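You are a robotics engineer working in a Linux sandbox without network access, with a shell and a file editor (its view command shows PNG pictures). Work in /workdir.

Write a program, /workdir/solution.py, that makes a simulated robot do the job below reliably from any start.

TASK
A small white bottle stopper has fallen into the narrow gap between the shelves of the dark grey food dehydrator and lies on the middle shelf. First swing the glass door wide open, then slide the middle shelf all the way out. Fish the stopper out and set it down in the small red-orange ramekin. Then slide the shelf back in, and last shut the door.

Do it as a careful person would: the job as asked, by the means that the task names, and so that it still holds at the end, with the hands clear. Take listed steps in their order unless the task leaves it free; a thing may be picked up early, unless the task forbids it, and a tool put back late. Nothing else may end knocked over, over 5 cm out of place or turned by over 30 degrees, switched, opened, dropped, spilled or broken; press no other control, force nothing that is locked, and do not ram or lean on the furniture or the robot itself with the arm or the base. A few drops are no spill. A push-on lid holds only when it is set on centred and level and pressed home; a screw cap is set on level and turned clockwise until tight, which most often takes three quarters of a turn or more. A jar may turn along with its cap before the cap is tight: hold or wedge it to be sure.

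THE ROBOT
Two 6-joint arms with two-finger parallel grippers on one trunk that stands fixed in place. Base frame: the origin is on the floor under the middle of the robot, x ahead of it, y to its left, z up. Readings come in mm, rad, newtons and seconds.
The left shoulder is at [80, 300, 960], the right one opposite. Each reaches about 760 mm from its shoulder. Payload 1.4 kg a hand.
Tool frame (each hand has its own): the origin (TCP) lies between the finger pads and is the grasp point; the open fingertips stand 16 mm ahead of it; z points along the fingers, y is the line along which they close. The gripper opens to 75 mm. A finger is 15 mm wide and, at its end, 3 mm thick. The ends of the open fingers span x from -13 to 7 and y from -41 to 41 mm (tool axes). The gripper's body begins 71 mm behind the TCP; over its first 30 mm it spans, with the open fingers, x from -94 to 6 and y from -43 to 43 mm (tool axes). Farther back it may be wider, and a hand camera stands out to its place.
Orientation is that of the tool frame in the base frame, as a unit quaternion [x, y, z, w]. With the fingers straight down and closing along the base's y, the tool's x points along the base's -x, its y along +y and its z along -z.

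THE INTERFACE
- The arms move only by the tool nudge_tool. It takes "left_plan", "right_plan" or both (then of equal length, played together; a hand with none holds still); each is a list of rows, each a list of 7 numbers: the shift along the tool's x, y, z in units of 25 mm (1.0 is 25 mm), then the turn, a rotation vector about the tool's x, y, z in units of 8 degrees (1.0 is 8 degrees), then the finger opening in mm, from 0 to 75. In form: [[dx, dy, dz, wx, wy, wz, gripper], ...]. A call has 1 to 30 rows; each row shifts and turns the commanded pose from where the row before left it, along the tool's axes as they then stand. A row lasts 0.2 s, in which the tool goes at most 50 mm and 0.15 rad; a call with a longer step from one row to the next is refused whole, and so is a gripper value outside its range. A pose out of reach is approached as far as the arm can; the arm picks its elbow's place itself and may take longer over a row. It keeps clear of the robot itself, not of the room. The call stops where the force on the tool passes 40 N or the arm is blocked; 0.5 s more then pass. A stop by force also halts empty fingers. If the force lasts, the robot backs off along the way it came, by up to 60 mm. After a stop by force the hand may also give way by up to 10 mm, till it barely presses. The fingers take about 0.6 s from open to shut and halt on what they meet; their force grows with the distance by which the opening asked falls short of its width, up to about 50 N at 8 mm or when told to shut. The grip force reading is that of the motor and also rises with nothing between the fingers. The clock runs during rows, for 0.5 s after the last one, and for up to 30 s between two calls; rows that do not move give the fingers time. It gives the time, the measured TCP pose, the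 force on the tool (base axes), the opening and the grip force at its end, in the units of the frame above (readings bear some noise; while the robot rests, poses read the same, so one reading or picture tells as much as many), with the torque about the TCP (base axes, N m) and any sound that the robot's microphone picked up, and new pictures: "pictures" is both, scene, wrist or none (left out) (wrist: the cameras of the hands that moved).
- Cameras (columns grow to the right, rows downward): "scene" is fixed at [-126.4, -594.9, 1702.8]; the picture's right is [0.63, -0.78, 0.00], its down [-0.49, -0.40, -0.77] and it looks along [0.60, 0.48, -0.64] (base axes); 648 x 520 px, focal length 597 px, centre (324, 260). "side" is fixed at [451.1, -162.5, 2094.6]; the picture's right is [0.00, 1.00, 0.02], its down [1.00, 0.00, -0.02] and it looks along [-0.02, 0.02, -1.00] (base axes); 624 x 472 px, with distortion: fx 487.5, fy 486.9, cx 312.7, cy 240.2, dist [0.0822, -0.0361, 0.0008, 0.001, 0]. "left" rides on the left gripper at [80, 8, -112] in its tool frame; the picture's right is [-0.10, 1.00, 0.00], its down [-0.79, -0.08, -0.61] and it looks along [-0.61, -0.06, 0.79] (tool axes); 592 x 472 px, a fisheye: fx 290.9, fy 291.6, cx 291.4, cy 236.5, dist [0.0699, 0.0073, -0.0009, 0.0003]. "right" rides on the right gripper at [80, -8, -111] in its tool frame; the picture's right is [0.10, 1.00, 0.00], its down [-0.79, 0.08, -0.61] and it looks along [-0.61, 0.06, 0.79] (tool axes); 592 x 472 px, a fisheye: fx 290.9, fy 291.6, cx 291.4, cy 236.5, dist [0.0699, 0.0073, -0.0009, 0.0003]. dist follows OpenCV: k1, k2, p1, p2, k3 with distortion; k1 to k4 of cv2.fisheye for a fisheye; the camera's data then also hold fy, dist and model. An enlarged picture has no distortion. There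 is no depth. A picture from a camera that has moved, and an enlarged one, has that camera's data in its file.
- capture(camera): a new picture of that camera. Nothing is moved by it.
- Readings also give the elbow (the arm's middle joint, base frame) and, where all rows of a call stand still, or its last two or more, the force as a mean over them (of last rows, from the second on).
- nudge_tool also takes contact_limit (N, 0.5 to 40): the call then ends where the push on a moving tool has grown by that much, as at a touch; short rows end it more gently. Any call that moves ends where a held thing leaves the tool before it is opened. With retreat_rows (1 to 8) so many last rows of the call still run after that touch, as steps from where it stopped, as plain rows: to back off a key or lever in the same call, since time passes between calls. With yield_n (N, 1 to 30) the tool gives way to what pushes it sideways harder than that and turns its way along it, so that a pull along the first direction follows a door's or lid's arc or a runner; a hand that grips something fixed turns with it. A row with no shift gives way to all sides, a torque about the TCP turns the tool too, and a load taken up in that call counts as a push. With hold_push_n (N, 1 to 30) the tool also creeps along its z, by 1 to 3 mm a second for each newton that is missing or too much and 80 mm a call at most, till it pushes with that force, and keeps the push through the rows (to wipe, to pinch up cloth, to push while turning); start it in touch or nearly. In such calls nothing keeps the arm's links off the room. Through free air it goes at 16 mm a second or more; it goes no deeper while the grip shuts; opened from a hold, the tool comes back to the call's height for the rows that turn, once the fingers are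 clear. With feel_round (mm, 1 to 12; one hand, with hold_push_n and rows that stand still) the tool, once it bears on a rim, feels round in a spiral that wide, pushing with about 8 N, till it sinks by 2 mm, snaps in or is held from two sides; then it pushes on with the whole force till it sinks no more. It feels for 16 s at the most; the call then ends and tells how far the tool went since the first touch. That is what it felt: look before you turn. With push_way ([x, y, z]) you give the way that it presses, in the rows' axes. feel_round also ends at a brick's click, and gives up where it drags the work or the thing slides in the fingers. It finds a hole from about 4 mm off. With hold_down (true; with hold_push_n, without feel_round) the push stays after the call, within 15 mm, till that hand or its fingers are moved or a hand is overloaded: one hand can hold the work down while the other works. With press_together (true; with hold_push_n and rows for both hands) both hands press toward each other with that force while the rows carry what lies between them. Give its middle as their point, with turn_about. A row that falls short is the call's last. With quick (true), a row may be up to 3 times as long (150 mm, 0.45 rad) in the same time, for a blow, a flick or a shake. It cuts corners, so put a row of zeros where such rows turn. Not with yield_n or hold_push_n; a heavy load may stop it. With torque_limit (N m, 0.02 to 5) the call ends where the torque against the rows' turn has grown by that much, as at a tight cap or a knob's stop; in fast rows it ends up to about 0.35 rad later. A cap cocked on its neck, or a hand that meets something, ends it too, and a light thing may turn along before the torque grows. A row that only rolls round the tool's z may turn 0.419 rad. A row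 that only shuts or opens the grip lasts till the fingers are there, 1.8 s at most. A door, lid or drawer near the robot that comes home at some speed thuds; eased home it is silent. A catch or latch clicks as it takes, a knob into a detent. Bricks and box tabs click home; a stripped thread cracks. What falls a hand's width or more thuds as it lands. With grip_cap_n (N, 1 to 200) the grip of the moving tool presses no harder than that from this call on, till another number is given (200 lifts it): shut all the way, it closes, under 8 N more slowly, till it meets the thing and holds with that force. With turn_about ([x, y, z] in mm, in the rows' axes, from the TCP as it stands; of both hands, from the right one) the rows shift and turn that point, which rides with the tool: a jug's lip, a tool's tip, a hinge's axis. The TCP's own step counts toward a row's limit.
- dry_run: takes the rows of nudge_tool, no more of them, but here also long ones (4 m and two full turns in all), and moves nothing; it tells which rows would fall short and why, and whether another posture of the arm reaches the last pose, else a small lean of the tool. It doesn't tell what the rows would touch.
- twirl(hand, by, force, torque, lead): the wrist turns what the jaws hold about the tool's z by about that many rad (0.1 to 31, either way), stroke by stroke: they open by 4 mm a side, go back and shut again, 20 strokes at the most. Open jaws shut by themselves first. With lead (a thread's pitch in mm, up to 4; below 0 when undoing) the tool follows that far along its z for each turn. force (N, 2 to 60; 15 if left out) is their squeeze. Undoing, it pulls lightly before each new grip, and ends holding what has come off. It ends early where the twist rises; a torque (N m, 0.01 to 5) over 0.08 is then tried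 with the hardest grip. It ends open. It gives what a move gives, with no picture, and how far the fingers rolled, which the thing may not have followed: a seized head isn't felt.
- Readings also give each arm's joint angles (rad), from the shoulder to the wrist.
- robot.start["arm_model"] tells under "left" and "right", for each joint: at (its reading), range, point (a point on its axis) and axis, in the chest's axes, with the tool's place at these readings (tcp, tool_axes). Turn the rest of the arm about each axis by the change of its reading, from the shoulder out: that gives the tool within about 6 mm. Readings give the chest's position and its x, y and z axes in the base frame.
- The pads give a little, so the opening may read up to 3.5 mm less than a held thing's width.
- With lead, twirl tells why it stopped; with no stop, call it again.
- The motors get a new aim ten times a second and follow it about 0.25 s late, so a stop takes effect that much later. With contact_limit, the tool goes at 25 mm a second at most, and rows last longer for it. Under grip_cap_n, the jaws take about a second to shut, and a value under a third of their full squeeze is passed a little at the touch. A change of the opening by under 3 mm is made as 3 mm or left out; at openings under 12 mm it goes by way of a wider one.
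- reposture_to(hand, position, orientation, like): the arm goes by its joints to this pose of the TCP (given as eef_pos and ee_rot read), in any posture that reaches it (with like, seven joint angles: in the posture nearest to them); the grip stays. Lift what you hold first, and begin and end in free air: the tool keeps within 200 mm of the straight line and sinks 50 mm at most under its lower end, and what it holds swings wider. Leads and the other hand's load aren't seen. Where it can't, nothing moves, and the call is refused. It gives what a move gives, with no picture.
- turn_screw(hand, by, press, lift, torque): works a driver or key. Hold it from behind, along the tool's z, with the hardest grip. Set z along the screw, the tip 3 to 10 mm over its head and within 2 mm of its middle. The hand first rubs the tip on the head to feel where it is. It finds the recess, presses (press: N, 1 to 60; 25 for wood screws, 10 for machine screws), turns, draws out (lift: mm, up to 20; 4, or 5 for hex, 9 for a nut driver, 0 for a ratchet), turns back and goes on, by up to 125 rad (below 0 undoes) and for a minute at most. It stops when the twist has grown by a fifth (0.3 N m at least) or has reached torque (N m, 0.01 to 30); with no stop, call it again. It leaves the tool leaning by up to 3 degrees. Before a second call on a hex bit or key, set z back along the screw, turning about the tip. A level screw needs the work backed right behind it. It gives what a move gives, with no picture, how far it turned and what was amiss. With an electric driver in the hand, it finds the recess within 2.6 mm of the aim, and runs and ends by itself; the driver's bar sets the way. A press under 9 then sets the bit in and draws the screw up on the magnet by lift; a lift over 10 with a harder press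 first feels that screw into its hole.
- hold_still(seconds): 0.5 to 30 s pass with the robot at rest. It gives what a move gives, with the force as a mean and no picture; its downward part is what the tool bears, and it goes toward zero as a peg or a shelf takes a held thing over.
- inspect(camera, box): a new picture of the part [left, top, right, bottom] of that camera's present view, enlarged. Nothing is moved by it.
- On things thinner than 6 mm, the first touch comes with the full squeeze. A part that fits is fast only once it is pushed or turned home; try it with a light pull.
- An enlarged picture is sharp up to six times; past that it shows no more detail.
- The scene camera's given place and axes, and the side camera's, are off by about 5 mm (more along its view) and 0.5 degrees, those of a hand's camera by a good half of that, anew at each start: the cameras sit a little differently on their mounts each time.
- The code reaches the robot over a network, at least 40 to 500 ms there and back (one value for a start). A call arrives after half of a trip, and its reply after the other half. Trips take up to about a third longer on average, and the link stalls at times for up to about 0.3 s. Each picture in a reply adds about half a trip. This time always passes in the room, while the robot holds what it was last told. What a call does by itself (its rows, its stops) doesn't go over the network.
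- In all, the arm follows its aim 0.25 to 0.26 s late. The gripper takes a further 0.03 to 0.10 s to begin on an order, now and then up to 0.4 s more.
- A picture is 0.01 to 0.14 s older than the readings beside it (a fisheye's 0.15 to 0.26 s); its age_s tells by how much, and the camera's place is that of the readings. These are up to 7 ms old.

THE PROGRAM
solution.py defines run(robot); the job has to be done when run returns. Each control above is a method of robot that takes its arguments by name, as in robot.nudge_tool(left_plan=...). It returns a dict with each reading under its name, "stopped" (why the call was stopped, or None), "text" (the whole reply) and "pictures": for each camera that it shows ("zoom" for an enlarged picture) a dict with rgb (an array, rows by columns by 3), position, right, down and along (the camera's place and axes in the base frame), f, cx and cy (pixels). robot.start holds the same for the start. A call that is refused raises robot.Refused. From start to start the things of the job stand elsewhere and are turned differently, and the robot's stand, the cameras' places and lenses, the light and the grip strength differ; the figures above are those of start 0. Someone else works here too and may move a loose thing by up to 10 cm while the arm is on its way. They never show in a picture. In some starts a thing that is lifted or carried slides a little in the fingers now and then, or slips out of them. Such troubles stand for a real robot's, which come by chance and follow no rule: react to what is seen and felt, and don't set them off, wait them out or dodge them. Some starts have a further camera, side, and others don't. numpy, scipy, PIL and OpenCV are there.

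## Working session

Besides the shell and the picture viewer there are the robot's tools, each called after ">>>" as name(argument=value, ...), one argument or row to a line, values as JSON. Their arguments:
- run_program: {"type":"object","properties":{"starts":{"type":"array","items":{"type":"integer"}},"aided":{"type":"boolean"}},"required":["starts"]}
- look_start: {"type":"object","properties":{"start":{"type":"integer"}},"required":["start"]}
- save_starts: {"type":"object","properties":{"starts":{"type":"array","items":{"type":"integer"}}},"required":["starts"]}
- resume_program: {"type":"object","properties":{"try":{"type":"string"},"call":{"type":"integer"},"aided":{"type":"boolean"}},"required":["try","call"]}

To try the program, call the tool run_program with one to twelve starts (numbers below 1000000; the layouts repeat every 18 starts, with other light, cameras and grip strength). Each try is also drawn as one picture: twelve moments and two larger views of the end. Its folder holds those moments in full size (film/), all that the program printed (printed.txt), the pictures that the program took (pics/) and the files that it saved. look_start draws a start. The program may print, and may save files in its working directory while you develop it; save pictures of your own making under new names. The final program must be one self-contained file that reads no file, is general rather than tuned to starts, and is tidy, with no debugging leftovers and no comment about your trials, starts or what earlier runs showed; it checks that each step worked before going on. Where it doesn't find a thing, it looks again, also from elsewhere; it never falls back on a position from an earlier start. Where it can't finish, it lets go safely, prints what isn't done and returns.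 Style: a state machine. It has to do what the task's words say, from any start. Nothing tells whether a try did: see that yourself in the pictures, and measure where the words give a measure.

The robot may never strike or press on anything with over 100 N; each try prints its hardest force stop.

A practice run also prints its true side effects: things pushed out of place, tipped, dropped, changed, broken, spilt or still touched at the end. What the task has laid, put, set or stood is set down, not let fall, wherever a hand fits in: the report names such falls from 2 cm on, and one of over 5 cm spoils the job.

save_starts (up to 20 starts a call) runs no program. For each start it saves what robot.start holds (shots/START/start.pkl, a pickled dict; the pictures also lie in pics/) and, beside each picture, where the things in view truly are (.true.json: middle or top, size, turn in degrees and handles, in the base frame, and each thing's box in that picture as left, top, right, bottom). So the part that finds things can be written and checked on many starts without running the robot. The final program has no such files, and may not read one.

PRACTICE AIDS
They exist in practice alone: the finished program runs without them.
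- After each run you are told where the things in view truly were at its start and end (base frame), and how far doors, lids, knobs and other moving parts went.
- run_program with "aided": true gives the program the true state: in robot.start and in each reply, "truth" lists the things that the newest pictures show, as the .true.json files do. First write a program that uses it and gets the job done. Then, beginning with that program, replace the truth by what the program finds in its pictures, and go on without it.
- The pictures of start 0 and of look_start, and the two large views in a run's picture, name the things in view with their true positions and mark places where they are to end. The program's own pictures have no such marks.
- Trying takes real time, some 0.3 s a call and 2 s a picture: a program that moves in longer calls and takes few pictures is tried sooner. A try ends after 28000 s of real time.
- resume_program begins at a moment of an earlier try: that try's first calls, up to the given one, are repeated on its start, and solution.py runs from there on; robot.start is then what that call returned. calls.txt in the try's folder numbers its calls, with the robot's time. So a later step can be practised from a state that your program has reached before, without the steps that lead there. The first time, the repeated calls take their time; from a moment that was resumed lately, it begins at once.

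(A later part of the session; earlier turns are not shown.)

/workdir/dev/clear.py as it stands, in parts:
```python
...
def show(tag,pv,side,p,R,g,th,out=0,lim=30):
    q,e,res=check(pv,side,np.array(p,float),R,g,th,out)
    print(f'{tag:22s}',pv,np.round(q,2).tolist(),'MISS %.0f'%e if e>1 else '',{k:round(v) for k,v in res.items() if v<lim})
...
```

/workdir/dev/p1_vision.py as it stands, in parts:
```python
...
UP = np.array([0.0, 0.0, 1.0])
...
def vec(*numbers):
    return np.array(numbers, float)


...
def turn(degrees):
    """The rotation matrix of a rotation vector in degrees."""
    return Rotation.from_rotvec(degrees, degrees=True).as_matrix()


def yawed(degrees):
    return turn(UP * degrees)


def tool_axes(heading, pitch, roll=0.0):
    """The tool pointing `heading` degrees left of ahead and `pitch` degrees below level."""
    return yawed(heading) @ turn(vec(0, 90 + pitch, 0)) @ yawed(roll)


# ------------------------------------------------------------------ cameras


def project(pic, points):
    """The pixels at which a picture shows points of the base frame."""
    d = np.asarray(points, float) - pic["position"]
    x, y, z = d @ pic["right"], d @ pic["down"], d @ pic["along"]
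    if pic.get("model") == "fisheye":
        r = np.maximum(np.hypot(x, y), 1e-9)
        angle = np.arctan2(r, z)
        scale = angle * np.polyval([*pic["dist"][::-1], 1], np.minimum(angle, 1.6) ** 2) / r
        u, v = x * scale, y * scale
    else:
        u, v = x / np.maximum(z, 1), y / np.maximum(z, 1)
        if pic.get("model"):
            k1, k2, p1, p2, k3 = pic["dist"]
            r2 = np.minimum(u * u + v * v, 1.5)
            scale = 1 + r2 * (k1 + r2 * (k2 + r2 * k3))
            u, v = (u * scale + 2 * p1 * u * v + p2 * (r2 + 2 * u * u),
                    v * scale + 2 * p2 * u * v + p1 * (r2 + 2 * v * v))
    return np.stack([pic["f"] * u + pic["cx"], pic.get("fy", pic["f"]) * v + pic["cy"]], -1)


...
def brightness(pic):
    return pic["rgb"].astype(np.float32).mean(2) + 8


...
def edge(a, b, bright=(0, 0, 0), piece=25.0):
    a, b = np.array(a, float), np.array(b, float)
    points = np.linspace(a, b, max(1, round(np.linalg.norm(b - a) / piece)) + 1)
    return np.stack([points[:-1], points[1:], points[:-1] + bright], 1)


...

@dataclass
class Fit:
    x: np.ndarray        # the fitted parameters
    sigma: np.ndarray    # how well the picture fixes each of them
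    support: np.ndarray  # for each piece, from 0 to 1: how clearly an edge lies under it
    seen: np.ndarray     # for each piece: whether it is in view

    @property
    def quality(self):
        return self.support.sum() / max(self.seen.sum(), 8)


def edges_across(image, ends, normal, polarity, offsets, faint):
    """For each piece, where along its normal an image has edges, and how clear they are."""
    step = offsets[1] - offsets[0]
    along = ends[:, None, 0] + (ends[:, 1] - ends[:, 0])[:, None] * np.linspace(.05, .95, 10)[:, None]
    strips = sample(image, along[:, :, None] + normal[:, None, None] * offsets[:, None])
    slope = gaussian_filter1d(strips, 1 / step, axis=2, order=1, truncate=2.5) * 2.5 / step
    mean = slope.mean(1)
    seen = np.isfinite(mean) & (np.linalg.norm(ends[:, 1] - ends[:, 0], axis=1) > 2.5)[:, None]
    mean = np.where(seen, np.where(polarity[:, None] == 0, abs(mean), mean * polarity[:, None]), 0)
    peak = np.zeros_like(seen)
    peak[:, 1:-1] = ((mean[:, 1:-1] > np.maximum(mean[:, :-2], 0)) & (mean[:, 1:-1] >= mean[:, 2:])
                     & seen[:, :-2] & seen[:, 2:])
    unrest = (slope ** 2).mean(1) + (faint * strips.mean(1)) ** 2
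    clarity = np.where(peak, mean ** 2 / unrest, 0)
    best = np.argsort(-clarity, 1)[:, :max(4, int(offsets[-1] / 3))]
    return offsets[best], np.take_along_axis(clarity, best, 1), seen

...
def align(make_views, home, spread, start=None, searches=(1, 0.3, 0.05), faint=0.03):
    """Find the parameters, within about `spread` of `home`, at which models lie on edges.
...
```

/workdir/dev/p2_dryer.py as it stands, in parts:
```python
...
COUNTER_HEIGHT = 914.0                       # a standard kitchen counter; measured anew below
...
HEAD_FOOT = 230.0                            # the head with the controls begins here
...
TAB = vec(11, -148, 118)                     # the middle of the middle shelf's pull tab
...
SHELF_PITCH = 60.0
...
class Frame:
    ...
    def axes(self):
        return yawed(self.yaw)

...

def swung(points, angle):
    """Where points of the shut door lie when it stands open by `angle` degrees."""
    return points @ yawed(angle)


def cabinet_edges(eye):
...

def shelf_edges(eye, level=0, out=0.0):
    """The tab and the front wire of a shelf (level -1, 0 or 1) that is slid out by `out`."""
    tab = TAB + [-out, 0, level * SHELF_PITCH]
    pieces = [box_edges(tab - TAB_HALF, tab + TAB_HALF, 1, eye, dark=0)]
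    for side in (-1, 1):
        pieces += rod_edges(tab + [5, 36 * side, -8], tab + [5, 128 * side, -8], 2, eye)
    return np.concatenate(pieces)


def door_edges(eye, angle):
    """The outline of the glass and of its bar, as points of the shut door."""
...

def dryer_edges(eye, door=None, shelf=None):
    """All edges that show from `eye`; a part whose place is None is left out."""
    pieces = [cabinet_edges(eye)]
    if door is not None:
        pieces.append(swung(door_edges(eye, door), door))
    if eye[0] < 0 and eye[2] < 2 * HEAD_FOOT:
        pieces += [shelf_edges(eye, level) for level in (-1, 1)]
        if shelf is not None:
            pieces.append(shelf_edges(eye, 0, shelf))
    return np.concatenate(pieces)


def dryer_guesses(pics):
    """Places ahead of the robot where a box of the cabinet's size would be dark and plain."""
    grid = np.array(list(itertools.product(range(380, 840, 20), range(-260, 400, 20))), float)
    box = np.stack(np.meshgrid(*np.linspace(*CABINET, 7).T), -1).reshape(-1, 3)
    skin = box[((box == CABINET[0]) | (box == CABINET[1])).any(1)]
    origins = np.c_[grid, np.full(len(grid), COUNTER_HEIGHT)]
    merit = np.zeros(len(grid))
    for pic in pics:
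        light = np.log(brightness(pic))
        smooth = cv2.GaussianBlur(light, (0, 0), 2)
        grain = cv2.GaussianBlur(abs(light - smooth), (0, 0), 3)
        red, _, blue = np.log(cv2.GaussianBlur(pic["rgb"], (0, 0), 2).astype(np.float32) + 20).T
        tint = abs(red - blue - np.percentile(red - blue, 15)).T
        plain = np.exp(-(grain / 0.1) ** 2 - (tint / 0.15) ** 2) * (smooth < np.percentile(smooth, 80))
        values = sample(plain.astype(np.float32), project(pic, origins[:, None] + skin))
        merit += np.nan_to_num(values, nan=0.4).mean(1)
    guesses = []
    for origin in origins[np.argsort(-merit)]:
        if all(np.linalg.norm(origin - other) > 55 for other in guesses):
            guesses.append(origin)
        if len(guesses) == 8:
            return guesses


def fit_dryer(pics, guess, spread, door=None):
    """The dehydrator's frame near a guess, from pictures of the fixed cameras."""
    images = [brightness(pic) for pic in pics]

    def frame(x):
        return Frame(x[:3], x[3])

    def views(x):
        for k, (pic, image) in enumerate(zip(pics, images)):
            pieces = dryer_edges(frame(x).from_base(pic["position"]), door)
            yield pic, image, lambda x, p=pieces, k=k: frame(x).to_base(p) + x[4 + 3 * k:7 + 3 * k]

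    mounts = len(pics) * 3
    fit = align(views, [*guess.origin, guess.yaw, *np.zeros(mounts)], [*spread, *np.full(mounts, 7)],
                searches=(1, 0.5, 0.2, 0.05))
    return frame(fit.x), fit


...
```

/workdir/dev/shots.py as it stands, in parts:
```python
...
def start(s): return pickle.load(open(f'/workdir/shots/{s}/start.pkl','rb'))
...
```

View /tmp/m.png

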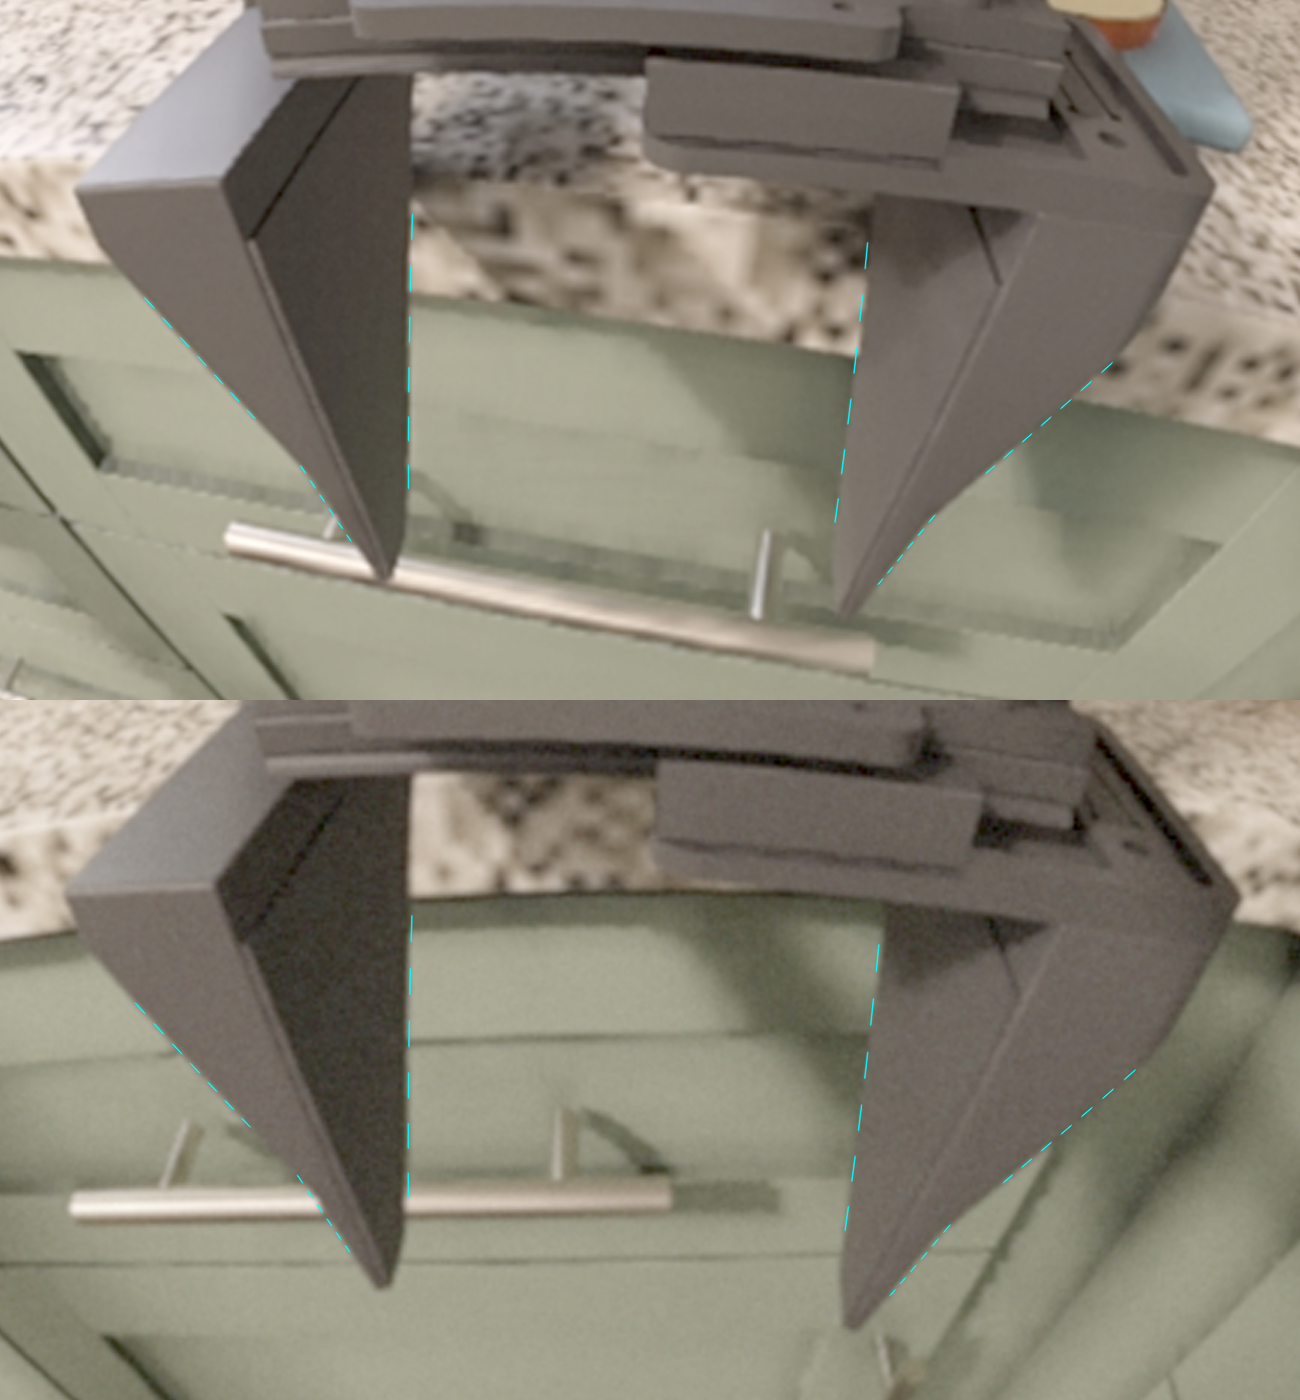

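```bash
cd /workdir; python3 - <<'E'
s=open('dev/p1_vision.py').read()
s=s.replace('''

# ------------------------------------------------------------------ cameras
''','''

@dataclass
class Pose:
    origin: np.ndarray
    axes: np.ndarray

    def place(self, points):
        """Points of this frame in the outer one."""
        return points @ self.axes.T + self.origin

    def local(self, points):
        """Points of the outer frame in this one."""
        return (points - self.origin) @ self.axes

    def shifted(self, shift):
        return Pose(self.origin + shift, self.axes)

    def backed(self, distance):
        """The tool drawn back along its fingers."""
        return self.shifted(-distance * self.axes[:, 2])

    def __matmul__(self, inner):
        return Pose(self.place(inner.origin), self.axes @ inner.axes)


# ------------------------------------------------------------------ cameras
''')
s=s.replace("""    return pic["rgb"].astype(np.float32).mean(2) + 8""","""    return np.where(pic.get("hidden", False), np.nan, pic["rgb"].mean(2) + 8).astype(np.float32)""")
open('dev/p1_vision.py','w').write(s)
s=open('dev/p2_dryer.py').read()
a=s.index("@dataclass\nclass Frame");b=s.index("def swung")
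s=s[:a]+s[b:]
a=s.index("def dryer_edges");b=s.index("def dryer_guesses")
s=s[:a]+'''def fixed_edges(eye):
    """The edges that show from `eye` and belong neither to the door nor to the middle shelf."""
    pieces = [cabinet_edges(eye)]
    if eye[0] < 0 and eye[2] < 2 * HEAD_FOOT:
        pieces += [shelf_edges(eye, level) for level in (-1, 1)]
    return np.concatenate(pieces)


'''+s[b:]
a=s.index("def fit_dryer")
s=s[:a]+'''def fit_dryer(pics, guess, spread):
    """The dehydrator's x, y, z and yaw near a guess, from pictures of the fixed cameras."""
    images = [brightness(pic) for pic in pics]

    def frame(x):
        return Pose(x[:3], yawed(x[3]))

    def views(x):
        for k, (pic, image) in enumerate(zip(pics, images)):
            eye = frame(x).local(pic["position"])
            pieces = np.concatenate([fixed_edges(eye), door_edges(eye, 0)])
            yield pic, image, lambda x, p=pieces, k=k: frame(x).place(p) + x[4 + 3 * k:7 + 3 * k]

    mounts = np.zeros(3 * len(pics))
    return align(views, [*guess, *mounts], [*spread, *mounts + 7], searches=(1, 0.5, 0.2, 0.05))


def find_dryer(pics):
    """The dehydrator's frame from pictures of the fixed cameras, or None."""
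    fits = [fit_dryer(pics, [*origin, 0], (35, 35, 8, 5)) for origin in dryer_guesses(pics)]
    x, y, _, yaw = max(fits, key=lambda fit: fit.support.sum()).x[:4]
    fit = fit_dryer(pics, (x, y, COUNTER_HEIGHT, yaw), (15, 15, 5, 2))
    return Pose(fit.x[:3], yawed(fit.x[3])) if fit.quality > 0.35 else None


def fit_hand(pic, dryer, home, spread):
    """Fit a hand camera's picture of the dehydrator.

    The parameters are the hand's shift (3) and turn (3) from where it is thought to be, the
    door's angle and how far the middle shelf is out.
    """
    image, tcp = brightness(pic), pic["tool"].origin

    def views(x):
        eye = dryer.local(tcp + x[:3] + turn(x[3:6]) @ (pic["position"] - tcp))
        parts = fixed_edges(eye), door_edges(eye, x[6]), shelf_edges(eye + [x[7], 0, 0])

        def model(x):
            pieces = np.concatenate([parts[0], swung(parts[1], x[6]), parts[2] - [x[7], 0, 0]])
            return (dryer.place(pieces) - tcp - x[:3]) @ turn(x[3:6]) + tcp

        return [(pic, image, model)]

    return align(views, home, spread, searches=(1, 0.5, 0.2, 0.05))


'''
s=s.replace('''def shelf_edges(eye, level=0, out=0.0):
    """The tab and the front wire of a shelf (level -1, 0 or 1) that is slid out by `out`."""
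    tab = TAB + [-out, 0, level * SHELF_PITCH]''','''def shelf_edges(eye, level=0):
    """The tab and the front wire of the lower (-1), middle (0) or upper (1) shelf."""
    tab = TAB + level * SHELF_PITCH * UP''')
open('dev/p2_dryer.py','w').write(s)
E
cat > dev/p4_hand.py <<'E'
# ------------------------------------------------------------------ the hands

WIDE = 75.0    # the gripper's full opening
TIP = 16.0     # how far the fingertips stand ahead of the TCP


def camera_shift(pic, tool, opening):
    """How far a hand's camera sits off its given place, in tool axes, from the fingers in view."""
    pieces = []
    for side in (-1, 1):
        y = side * opening / 2
        pieces += [edge([-8.5, y, 13], [-38.8, y, -29], [0, -side, 0], 8),
                   edge([7, y + side * 4.2, 5], [7, y + side * 8, -15], [0, side, 0], 3.5),
                   edge([7, y + side * 11.8, -23], [7, y + side * 21.3, -46], [0, side, 0], 3.5)]
    views = [(pic, brightness(pic), lambda x: tool.place(np.concatenate(pieces) - x))]
    fit = align(lambda x: views, np.zeros(3), np.full(3, 3))
    return fit.x if fit.quality > 0.5 else None


def hand_mask(pic, tool, opening):
    """The pixels of a hand camera's picture that the hand itself covers."""
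    finger = vec((3, -1, 18), (-11, -1, 18), (3, 5, 18), (8, 22, -44), (8, 29, -62),
                 (8, -1, -70), (-94, -1, -50), (-94, 29, -70))
    body = vec(*itertools.product((-94, 14), (-50, 50), (-62, -110)))
    mask = np.zeros(pic["rgb"].shape[:2], np.uint8)
    for part in (body, *((finger + [0, opening / 2, 0]) * [1, side, 1] for side in (-1, 1))):
        points = np.linspace(part[:, None], part[None], 5).reshape(-1, 3)
        cv2.fillConvexPoly(mask, cv2.convexHull(np.int32(project(pic, tool.place(points)))), 1)
    return mask > 0


def rows_between(start, end, opening, step):
    """The rows that take a tool in a straight line from one pose to another."""
    shift = end.origin - start.origin
    twist = Rotation.from_matrix(start.axes.T @ end.axes).as_rotvec(degrees=True)
    count = int(max(np.linalg.norm(shift) / step, np.linalg.norm(twist) / 7)) + 1
    return [np.r_[shift @ start.axes @ turn(twist * k / count) / count / 25,
                  twist / count / 8, opening].tolist() for k in range(count)]


class Hand:
    """One arm. Its poses are what the motors read, corrected by what its camera has shown."""

    def __init__(self, robot, side):
        self.robot, self.side, self.reply = robot, side, robot.start
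        self.aim, self.asked_opening = self.reading, WIDE
        self.offset, self.skew, self.mount = np.zeros(3), np.eye(3), np.zeros(3)

    def read(self, name):
        return self.reply[f"{self.side}_{name}"]

    @property
    def reading(self):
        return Pose(vec(*self.read("eef_pos")), Rotation.from_quat(self.read("ee_rot")).as_matrix())

    @property
    def pose(self):
        return Pose(self.reading.origin + self.offset, self.skew @ self.reading.axes)

    @property
    def opening(self):
        return self.read("opening")

    @property
    def lag(self):
        """From where the tool is to where it is told to be; about a mm for each newton it pushes."""
        return self.aim.origin - self.reading.origin

    def correct(self, shift, twist):
        self.offset, self.skew = self.offset + shift, turn(twist) @ self.skew

    def steer(self, aims, step=30.0, opening=None, **options):
        """Command poses in the motors' terms; False where a stop ended it."""
        if opening is not None:
            self.asked_opening = opening
        rows = [row for a, b in zip([self.aim, *aims], aims)
                for row in rows_between(a, b, self.asked_opening, step)]
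        self.aim = aims[-1]
        for first in range(0, len(rows), 30):
            plan = {f"{self.side}_plan": rows[first:first + 30]}
            self.reply = self.robot.nudge_tool(**plan, **options)
            if self.reply["stopped"] or "out of reach" in self.reply["text"]:
                self.aim = self.reading
                return False
        return True

    def move(self, *poses, **options):
        return self.steer([Pose(p.origin - self.offset, self.skew.T @ p.axes) for p in poses], **options)

    def shift(self, shift, **options):
        return self.steer([self.aim.shifted(shift)], **options)

    def grip(self, opening, **options):
        self.steer([self.aim], opening=opening, **options)
        return self.opening

    def settle(self, pose, within=2.0):
        """Make up for the soft joints until the tool is at the pose's place."""
        for _ in range(6):
            miss = pose.origin - self.pose.origin
            if np.linalg.norm(miss) < within or np.linalg.norm(self.lag + miss) > 25:
                break
            self.shift(miss, step=8)
        return np.linalg.norm(pose.origin - self.pose.origin) < 2 * within

    def calibrate(self):
        pic = self.robot.capture(camera=self.side)["pictures"][self.side]
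        mount = camera_shift(pic, self.reading, self.opening)
        if mount is not None:
            self.mount = mount
        return mount is not None

    def picture(self):
        """A picture of the hand's camera, with that camera's corrected place."""
        self.reply = self.robot.capture(camera=self.side)
        pic, tool = dict(self.reply["pictures"][self.side]), self.pose
        pic["position"] = tool.place(self.reading.local(vec(*pic["position"])) + self.mount)
        for axis in ("right", "down", "along"):
            pic[axis] = self.skew @ pic[axis]
        return dict(pic, tool=tool, hidden=hand_mask(pic, tool, self.opening))


E
cat > dev/zlog.py <<'E'


# ======== development logging
import pickle as _pk, time as _tm
np.set_printoptions(precision=1, suppress=True, linewidth=220)
_T = {}
_N = [0]
def _note(r):
    t = r.get('truth')
    for q in (t if isinstance(t, list) else (t or {}).get('things', [])): _T[q['name']] = q
def _tr():
    return [_T.get(k, {}).get(v) for k, v in (('dehydrator door', 'now'), ('middle drying tray', 'now'), ('bottle stopper', 'centre'), ('bottle stopper', 'tilt'), ('ramekin', 'centre'))] if _T else ''
_LOG = open('log.txt', 'w')
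def _log(*a): print(*a, file=_LOG, flush=True)
class _Robot:
    def __init__(s, r): s._r = r; s.start = r.start; s.Refused = r.Refused; _note(r.start)
    def __getattr__(s, n):
        def call(**k):
            r = getattr(s._r, n)(**k); _N[0] += 1; _note(r)
            if n == 'nudge_tool':
                h = 'left' if 'left_plan' in k else 'right'
                extra = [l for l in r['text'].split('\n') if not l.startswith(('stops so far', 'time', 'left_', 'right_', 'chest', 'right joints', 'left joints', 'truth'))]
                _log(_N[0], h[0], len(k[h + '_plan']), 't', r['time'], r[h + '_eef_pos'], 'F', r[h + '_contact_force'], 'g', r[h + '_opening'], r[h + '_grip_force'], _tr(), extra or '')
            else: _log(_N[0], n, k, _tr())
            return r
        return call
def _spy(name, show):
    f = globals()[name]
    def g(*a, **k):
        t = _tm.time(); out = f(*a, **k)
        _log('   ', name, show(out), '%.1fs' % (_tm.time() - t))
        def plain(v):
            if isinstance(v, Pose): return ('Pose', v.origin, v.axes)
            if isinstance(v, dict): return {q: plain(w) for q, w in v.items()}
            if isinstance(v, list): return [plain(w) for w in v]
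            return v
        _pk.dump((plain(list(a)), plain(k), dict(_T)), open('%03d_%s.pkl' % (_N[0], name), 'wb'))
        return out
    globals()[name] = g
def _showfit(f): return None if f is None else (f.x, 'q %.2f' % f.quality, 'sd', f.sigma)
for _n in ('fit_hand', 'find_stopper', 'find_ramekin', 'camera_shift', 'find_dryer', 'held_stopper', 'find_fallen'):
    if _n in globals(): _spy(_n, lambda o: _showfit(o) if isinstance(o, Fit) else o.origin if isinstance(o, Pose) else o)
_steer = Hand.steer
def _steer2(self, *a, **k):
    ok = _steer(self, *a, **k); _log('      at', self.pose.origin, 'lag', self.lag, '' if ok else 'STOP'); return ok
Hand.steer = _steer2
_run = run
def run(robot): _run(_Robot(robot))
E
cat > dev/e5.py <<'E'
def run(robot):
    R, L = Hand(robot, 'right'), Hand(robot, 'left')
    R.calibrate(); L.calibrate()
    D = find_dryer([p for c, p in robot.start['pictures'].items() if c in ('scene', 'side')])
    at = lambda p, *a: D @ Pose(vec(*p), tool_axes(*a))
    door = lambda th, out, r, z, *a: at(swung(vec(-out, -r, z), th), *a)
    def look(h, dr, sh, wide=1):
        f = fit_hand(h.picture(), D, [0] * 6 + [dr[0], sh[0]], [12 * wide] * 3 + [3 * wide] * 3 + [dr[1], sh[1]])
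        h.correct(f.x[:3], f.x[3:6]); _log('    bias', h.offset, Rotation.from_matrix(h.skew).as_rotvec(degrees=True)); return f.x[6:]
    up = lambda h: Pose(vec(*h.pose.origin[:2], D.origin[2] + 120), tool_axes(0, 80))
    L.move(up(L), Pose(vec(220, 540, 1150), tool_axes(50, 50)))
    R.move(up(R), door(0, 150, 255, 125, 0, 25), opening=44)
    look(R, (0, .1), (0, .1), 1.3)
    R.move(door(0, 90, 268, 112, 0, 25))
    look(R, (0, .1), (0, .1), .4)
    g = door(0, 35, 268, 112, 0, 25)
    R.move(g, step=12); R.settle(g, 3)
    R.grip(0)
    R.move(*[door(t, 31, 268, 112, 0, 25).shifted([-4, 0, 0]) for t in np.linspace(0, 42, 22)[1:]])
    R.grip(30)
    R.shift(D.axes @ [-45, 0, 0], step=12)
    R.move(door(40, 45, 350, 125, 5, 35), door(40, 0, 365, 130, 10, 35), door(40, -85, 360, 140, 25, 35), opening=0)
    th = look(R, (40, 4), (0, .1), .6)[0]
    R.move(door(th, -85, 250, 140, 45, 22))
    R.move(*[door(t, -23, 250, 140, np.interp(t, [50, 110], [52, 62]), 22) for t in np.linspace(th, 112, 25)])
    R.move(door(95, -50, 250, 140, 55, 25), at((-170, -170, 150), 40, 30), opening=52)
    look(R, (108, 4), (0, .1), .6)
    tab = at(TAB, 20, 0, 90)
    R.move(tab.backed(130).shifted([0,0,20]), tab.backed(70))
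    look(R, (110, .1), (0, .1))
    R.move(tab.backed(40))
    look(R, (110, .1), (0, .1), .3)
    R.move(tab, step=10); R.settle(tab, 3)
    R.grip(0)
    for d in (90, 80, 12, 8): R.shift(D.axes @ [-d, 0, 0], step=10)
    R.shift(D.axes @ [8, 0, 0], step=10)
    R.grip(52)
    R.move(R.pose.backed(40), step=12)
    look(R, (110, .1), (180, 5), .6)
    R.move(at((-215, -165, 205), 25, 0, 90), at((-170, -185, 200), 35, 35), opening=40)
    look(R, (110, 2), (180, 3))
    s = at((60 - 180, -148, 112 + 18), 35, 35)
    G = s.shifted(-s.axes @ [-2, 0, 9])
    R.move(G.backed(40))
    look(R, (110, .1), (180, 1), .3)
    R.move(G, step=10); R.settle(G, 1.5)
    look(R, (110, .1), (180, 1), .2)
    R.settle(G, 1.5)
    robot.inspect(camera='right', box=[220, 170, 380, 300])
    R.grip(0, grip_cap_n=20)
    R.picture()
    R.shift(50 * UP, step=10)
    R.picture()
    robot.inspect(camera='right', box=[220, 170, 380, 300])
    k = vec(*_T['ramekin']['centre']); k[2] = D.origin[2]
    hd = np.degrees(np.arctan2(k[1] + 300, k[0] - 80))
    K = lambda back, z, *a: Pose(k + yawed(hd) @ [-back, 0, z], tool_axes(hd, *a))
    R.move(at((-130, -380, 170), 10, 35), K(150, 130, 35))
    R.picture()
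    R.move(K(70, 95, 25))
    R.picture()
    R.move(K(12, 85, 15), step=15)
    R.picture()
    R.settle(K(12, 85, 15))
    R.picture()
    R.move(K(12, 85, 15, 40), step=15)
    R.picture()
E
cat > dev/mk.sh <<'E'
#!/bin/sh
# mk.sh [main file]: development build
cd /workdir; cat dev/p[1-4]_*.py ${1:-dev/p5_job.py} dev/zlog.py > solution.py; python3 -m py_compile solution.py
E
chmod +x dev/mk.sh; dev/mk.sh dev/e5.py
```

```text
(no output)
```

>>> run_program(
  starts=[0],
  aided=true,
)

```text
start 0: the program crashed; ended at 12 s after 5 calls; force stops 0; side effects: none; picture: runs/010_start0/film.png
truly, at the start (base frame, mm): dehydrator door middle [586.0, -24.0, 1034.0], turned to 0.0 degrees (shut 0.0, open 110.0); middle drying tray middle [711.0, -20.0, 1024.0], slid to 0.0 (shut 0.0, open 180.0); bottle stopper middle [647.0, -20.0, 1038.0], turned 90.0 degrees; ramekin middle [761.0, -391.0, 935.0], turned 144.0 degrees; apple ring middle [506.0, -326.0, 928.0], turned -90.0 degrees; apple ring middle [506.0, -254.0, 928.0], turned -90.0 degrees; blue fruit board middle [542.0, -290.0, 919.0], turned -90.0 degrees; apple ring middle [578.0, -326.0, 928.0], turned -90.0 degrees; apple ring middle [578.0, -254.0, 928.0], turned -90.0 degrees; linen chest top drawer middle [607.0, 296.0, 768.0], slid to 0.0 (shut 0.0, open 400.0); bowl cabinet drawer middle [608.0, -221.0, 769.0], slid to 0.0 (shut 0.0, open 400.0); popcorn bowl middle [642.0, 310.0, 960.0], turned -90.0 degrees; smoothie glass middle [480.0, 630.0, 979.0], turned 90.0 degrees; linen chest second drawer middle [607.0, 296.0, 603.0], slid to -0.0 (shut 0.0, open 400.0); strawberry middle [-19.0, -594.0, 934.0], turned 46.0 degrees
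truly, at the end (base frame, mm): dehydrator door middle [586.0, -24.0, 1034.0], turned to 0.0 degrees (shut 0.0, open 110.0); middle drying tray middle [711.0, -20.0, 1024.0], slid to 0.0 (shut 0.0, open 180.0); bottle stopper middle [647.0, -20.0, 1038.0], turned 90.0 degrees; ramekin middle [761.0, -391.0, 935.0], turned 144.0 degrees; apple ring middle [506.0, -254.0, 928.0], turned -90.0 degrees; apple ring middle [578.0, -254.0, 928.0], turned -90.0 degrees; blue fruit board middle [542.0, -290.0, 919.0], turned -90.0 degrees; apple ring middle [506.0, -326.0, 928.0], turned -90.0 degrees; dehydrator power key middle [589.0, 30.0, 1171.0], slid to -0.0 (shut 0.0, open 3.0); apple ring middle [578.0, -326.0, 928.0], turned -90.0 degrees; top drying tray middle [711.0, -20.0, 1084.0], slid to 0.0 (shut 0.0, open 180.0); bottom drying tray middle [711.0, -20.0, 964.0], slid to 0.0 (shut 0.0, open 180.0); bowl cabinet drawer middle [608.0, -221.0, 769.0], slid to 0.0 (shut 0.0, open 400.0); smoothie glass middle [480.0, 630.0, 979.0], turned 90.0 degrees; food dehydrator middle [742.0, -20.0, 1056.0], turned -90.0 degrees; kernel measuring cup middle [742.0, 170.0, 942.0], turned -90.0 degrees
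truly, parts that move: dehydrator door turns from 0 (shut) to 110 (open) degrees: 0 at the start, 0 to 0 on the way, 0 at the end; middle drying tray slides from 0 (shut) to 180 (open) mm: 0 at the start, 0 to 0 on the way, 0 at the end; linen chest top drawer slides from 0 (shut) to 400 (open) mm: 0 at the start, 0 to 0 on the way, 0 at the end; bowl cabinet drawer slides from 0 (shut) to 400 (open) mm: 0 at the start, 0 to 0 on the way, 0 at the end; linen chest second drawer slides from 0 (shut) to 400 (open) mm: -0 at the start, -0 to -0 on the way, -0 at the end; dehydrator power key slides from 0 (shut) to 3 (open) mm: -0 at the start, -0 to -0 on the way, -0 at the end; top drying tray slides from 0 (shut) to 180 (open) mm: 0 at the start, 0 to 0 on the way, 0 at the end; bottom drying tray slides from 0 (shut) to 180 (open) mm: 0 at the start, 0 to 0 on the way, 0 at the end
Traceback (most recent call last):
  File "solution.py", line 598, in run
    def run(robot): _run(_Robot(robot))
                    ~~~~^^^^^^^^^^^^^^^
  File "solution.py", line 496, in run
    look(R, (0, .1), (0, .1), 1.3)
    ~~~~^^^^^^^^^^^^^^^^^^^^^^^^^^
  File "solution.py", line 491, in look
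    f = fit_hand(h.picture(), D, [0] * 6 + [dr[0], sh[0]], [12 * wide] * 3 + [3 * wide] * 3 + [dr[1], sh[1]])
                 ~~~~~~~~~^^
  File "solution.py", line 477, in picture
    pic, tool = dict(self.reply["pictures"][self.side]), self.pose
                                                         ^^^^^^^^^
  File "solution.py", line 419, in pose
    return Pose(self.reading.origin + self.offset, self.skew @ self.reading.axes)
                ^^^^^^^^^^^^
  File "solution.py", line 415, in reading
    return Pose(vec(*self.read("eef_pos")), Rotation.from_quat(self.read("ee_rot")).as_matrix())
                     ~~~~~~~~~^^^^^^^^^^^
  File "solution.py", line 411, in read
    return self.reply[f"{self.side}_{name}"]
           ~~~~~~~~~~^^^^^^^^^^^^^^^^^^^^^^^
KeyError: 'right_eef_pos'
```

```bash
cd /workdir; python3 - <<'E'
s=open('dev/p4_hand.py').read()
s=s.replace('''        self.reply = self.robot.capture(camera=self.side)
        pic, tool = dict(self.reply["pictures"][self.side]), self.pose
''','''        self.reply = self.robot.hold_still(seconds=0.5)
        pic, tool = dict(self.robot.capture(camera=self.side)["pictures"][self.side]), self.pose
''')
open('dev/p4_hand.py','w').write(s)
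s=open('dev/zlog.py').read()
s=s.replace("            else: _log(","            elif n != 'hold_still': _log(")
open('dev/zlog.py','w').write(s)
E
dev/mk.sh dev/e5.py
```

```text
(no output)
```

>>> run_program(
  starts=[0],
  aided=true,
)

```text
start 0: the program ran to its end; ended at 129 s after 77 calls; force stops 0; side effects: bottle stopper is still touched; picture: runs/011_start0/film.png
truly, at the start (base frame, mm): dehydrator door middle [586.0, -24.0, 1034.0], turned to 0.0 degrees (shut 0.0, open 110.0); middle drying tray middle [711.0, -20.0, 1024.0], slid to 0.0 (shut 0.0, open 180.0); bottle stopper middle [647.0, -20.0, 1038.0], turned 90.0 degrees; ramekin middle [761.0, -391.0, 935.0], turned 144.0 degrees; apple ring middle [506.0, -326.0, 928.0], turned -90.0 degrees; apple ring middle [506.0, -254.0, 928.0], turned -90.0 degrees; blue fruit board middle [542.0, -290.0, 919.0], turned -90.0 degrees; apple ring middle [578.0, -326.0, 928.0], turned -90.0 degrees; apple ring middle [578.0, -254.0, 928.0], turned -90.0 degrees; linen chest top drawer middle [607.0, 296.0, 768.0], slid to 0.0 (shut 0.0, open 400.0); bowl cabinet drawer middle [608.0, -221.0, 769.0], slid to 0.0 (shut 0.0, open 400.0); popcorn bowl middle [642.0, 310.0, 960.0], turned -90.0 degrees; smoothie glass middle [480.0, 630.0, 979.0], turned 90.0 degrees; linen chest second drawer middle [607.0, 296.0, 603.0], slid to -0.0 (shut 0.0, open 400.0); strawberry middle [-19.0, -594.0, 934.0], turned 46.0 degrees
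truly, at the end (base frame, mm): dehydrator door middle [445.0, 181.0, 1034.0], turned to 110.0 degrees (shut 0.0, open 110.0); middle drying tray middle [531.0, -20.0, 1024.0], slid to 180.0 (shut 0.0, open 180.0); bottle stopper middle [757.0, -373.0, 974.0], turned 26.0 degrees; ramekin middle [761.0, -391.0, 935.0], turned 144.0 degrees; apple ring middle [577.0, -323.0, 928.0], turned -89.0 degrees; apple ring middle [578.0, -254.0, 928.0], turned -90.0 degrees; blue fruit board middle [542.0, -290.0, 919.0], turned -90.0 degrees; apple ring middle [506.0, -326.0, 928.0], turned -90.0 degrees; apple ring middle [506.0, -254.0, 928.0], turned -90.0 degrees; food dehydrator cord middle [958.0, -165.0, 942.0]; bowl cabinet drawer middle [608.0, -221.0, 769.0], slid to 0.0 (shut 0.0, open 400.0); food dehydrator plug middle [1021.0, -230.0, 1080.0], turned -90.0 degrees; smoothie glass middle [480.0, 630.0, 979.0], turned 90.0 degrees; apple middle [722.0, -726.0, 955.0], turned 75.0 degrees; bottom drying tray middle [711.0, -20.0, 964.0], slid to 0.0 (shut 0.0, open 180.0); food dehydrator middle [742.0, -20.0, 1056.0], turned -90.0 degrees
truly, parts that move: dehydrator door turns from 0 (shut) to 110 (open) degrees: 0 at the start, 0 to 110 on the way, 110 at the end; middle drying tray slides from 0 (shut) to 180 (open) mm: 0 at the start, 0 to 180 on the way, 180 at the end; linen chest top drawer slides from 0 (shut) to 400 (open) mm: 0 at the start, 0 to 0 on the way, 0 at the end; bowl cabinet drawer slides from 0 (shut) to 400 (open) mm: 0 at the start, 0 to 0 on the way, 0 at the end; linen chest second drawer slides from 0 (shut) to 400 (open) mm: -0 at the start, -0 to -0 on the way, -0 at the end; dehydrator power key slides from 0 (shut) to 3 (open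) mm: -0 at the start, -0 to -0 on the way, -0 at the end; top drying tray slides from 0 (shut) to 180 (open) mm: 0 at the start, 0 to 0 on the way, 0 at the end; bottom drying tray slides from 0 (shut) to 180 (open) mm: 0 at the start, 0 to 0 on the way, 0 at the end
```

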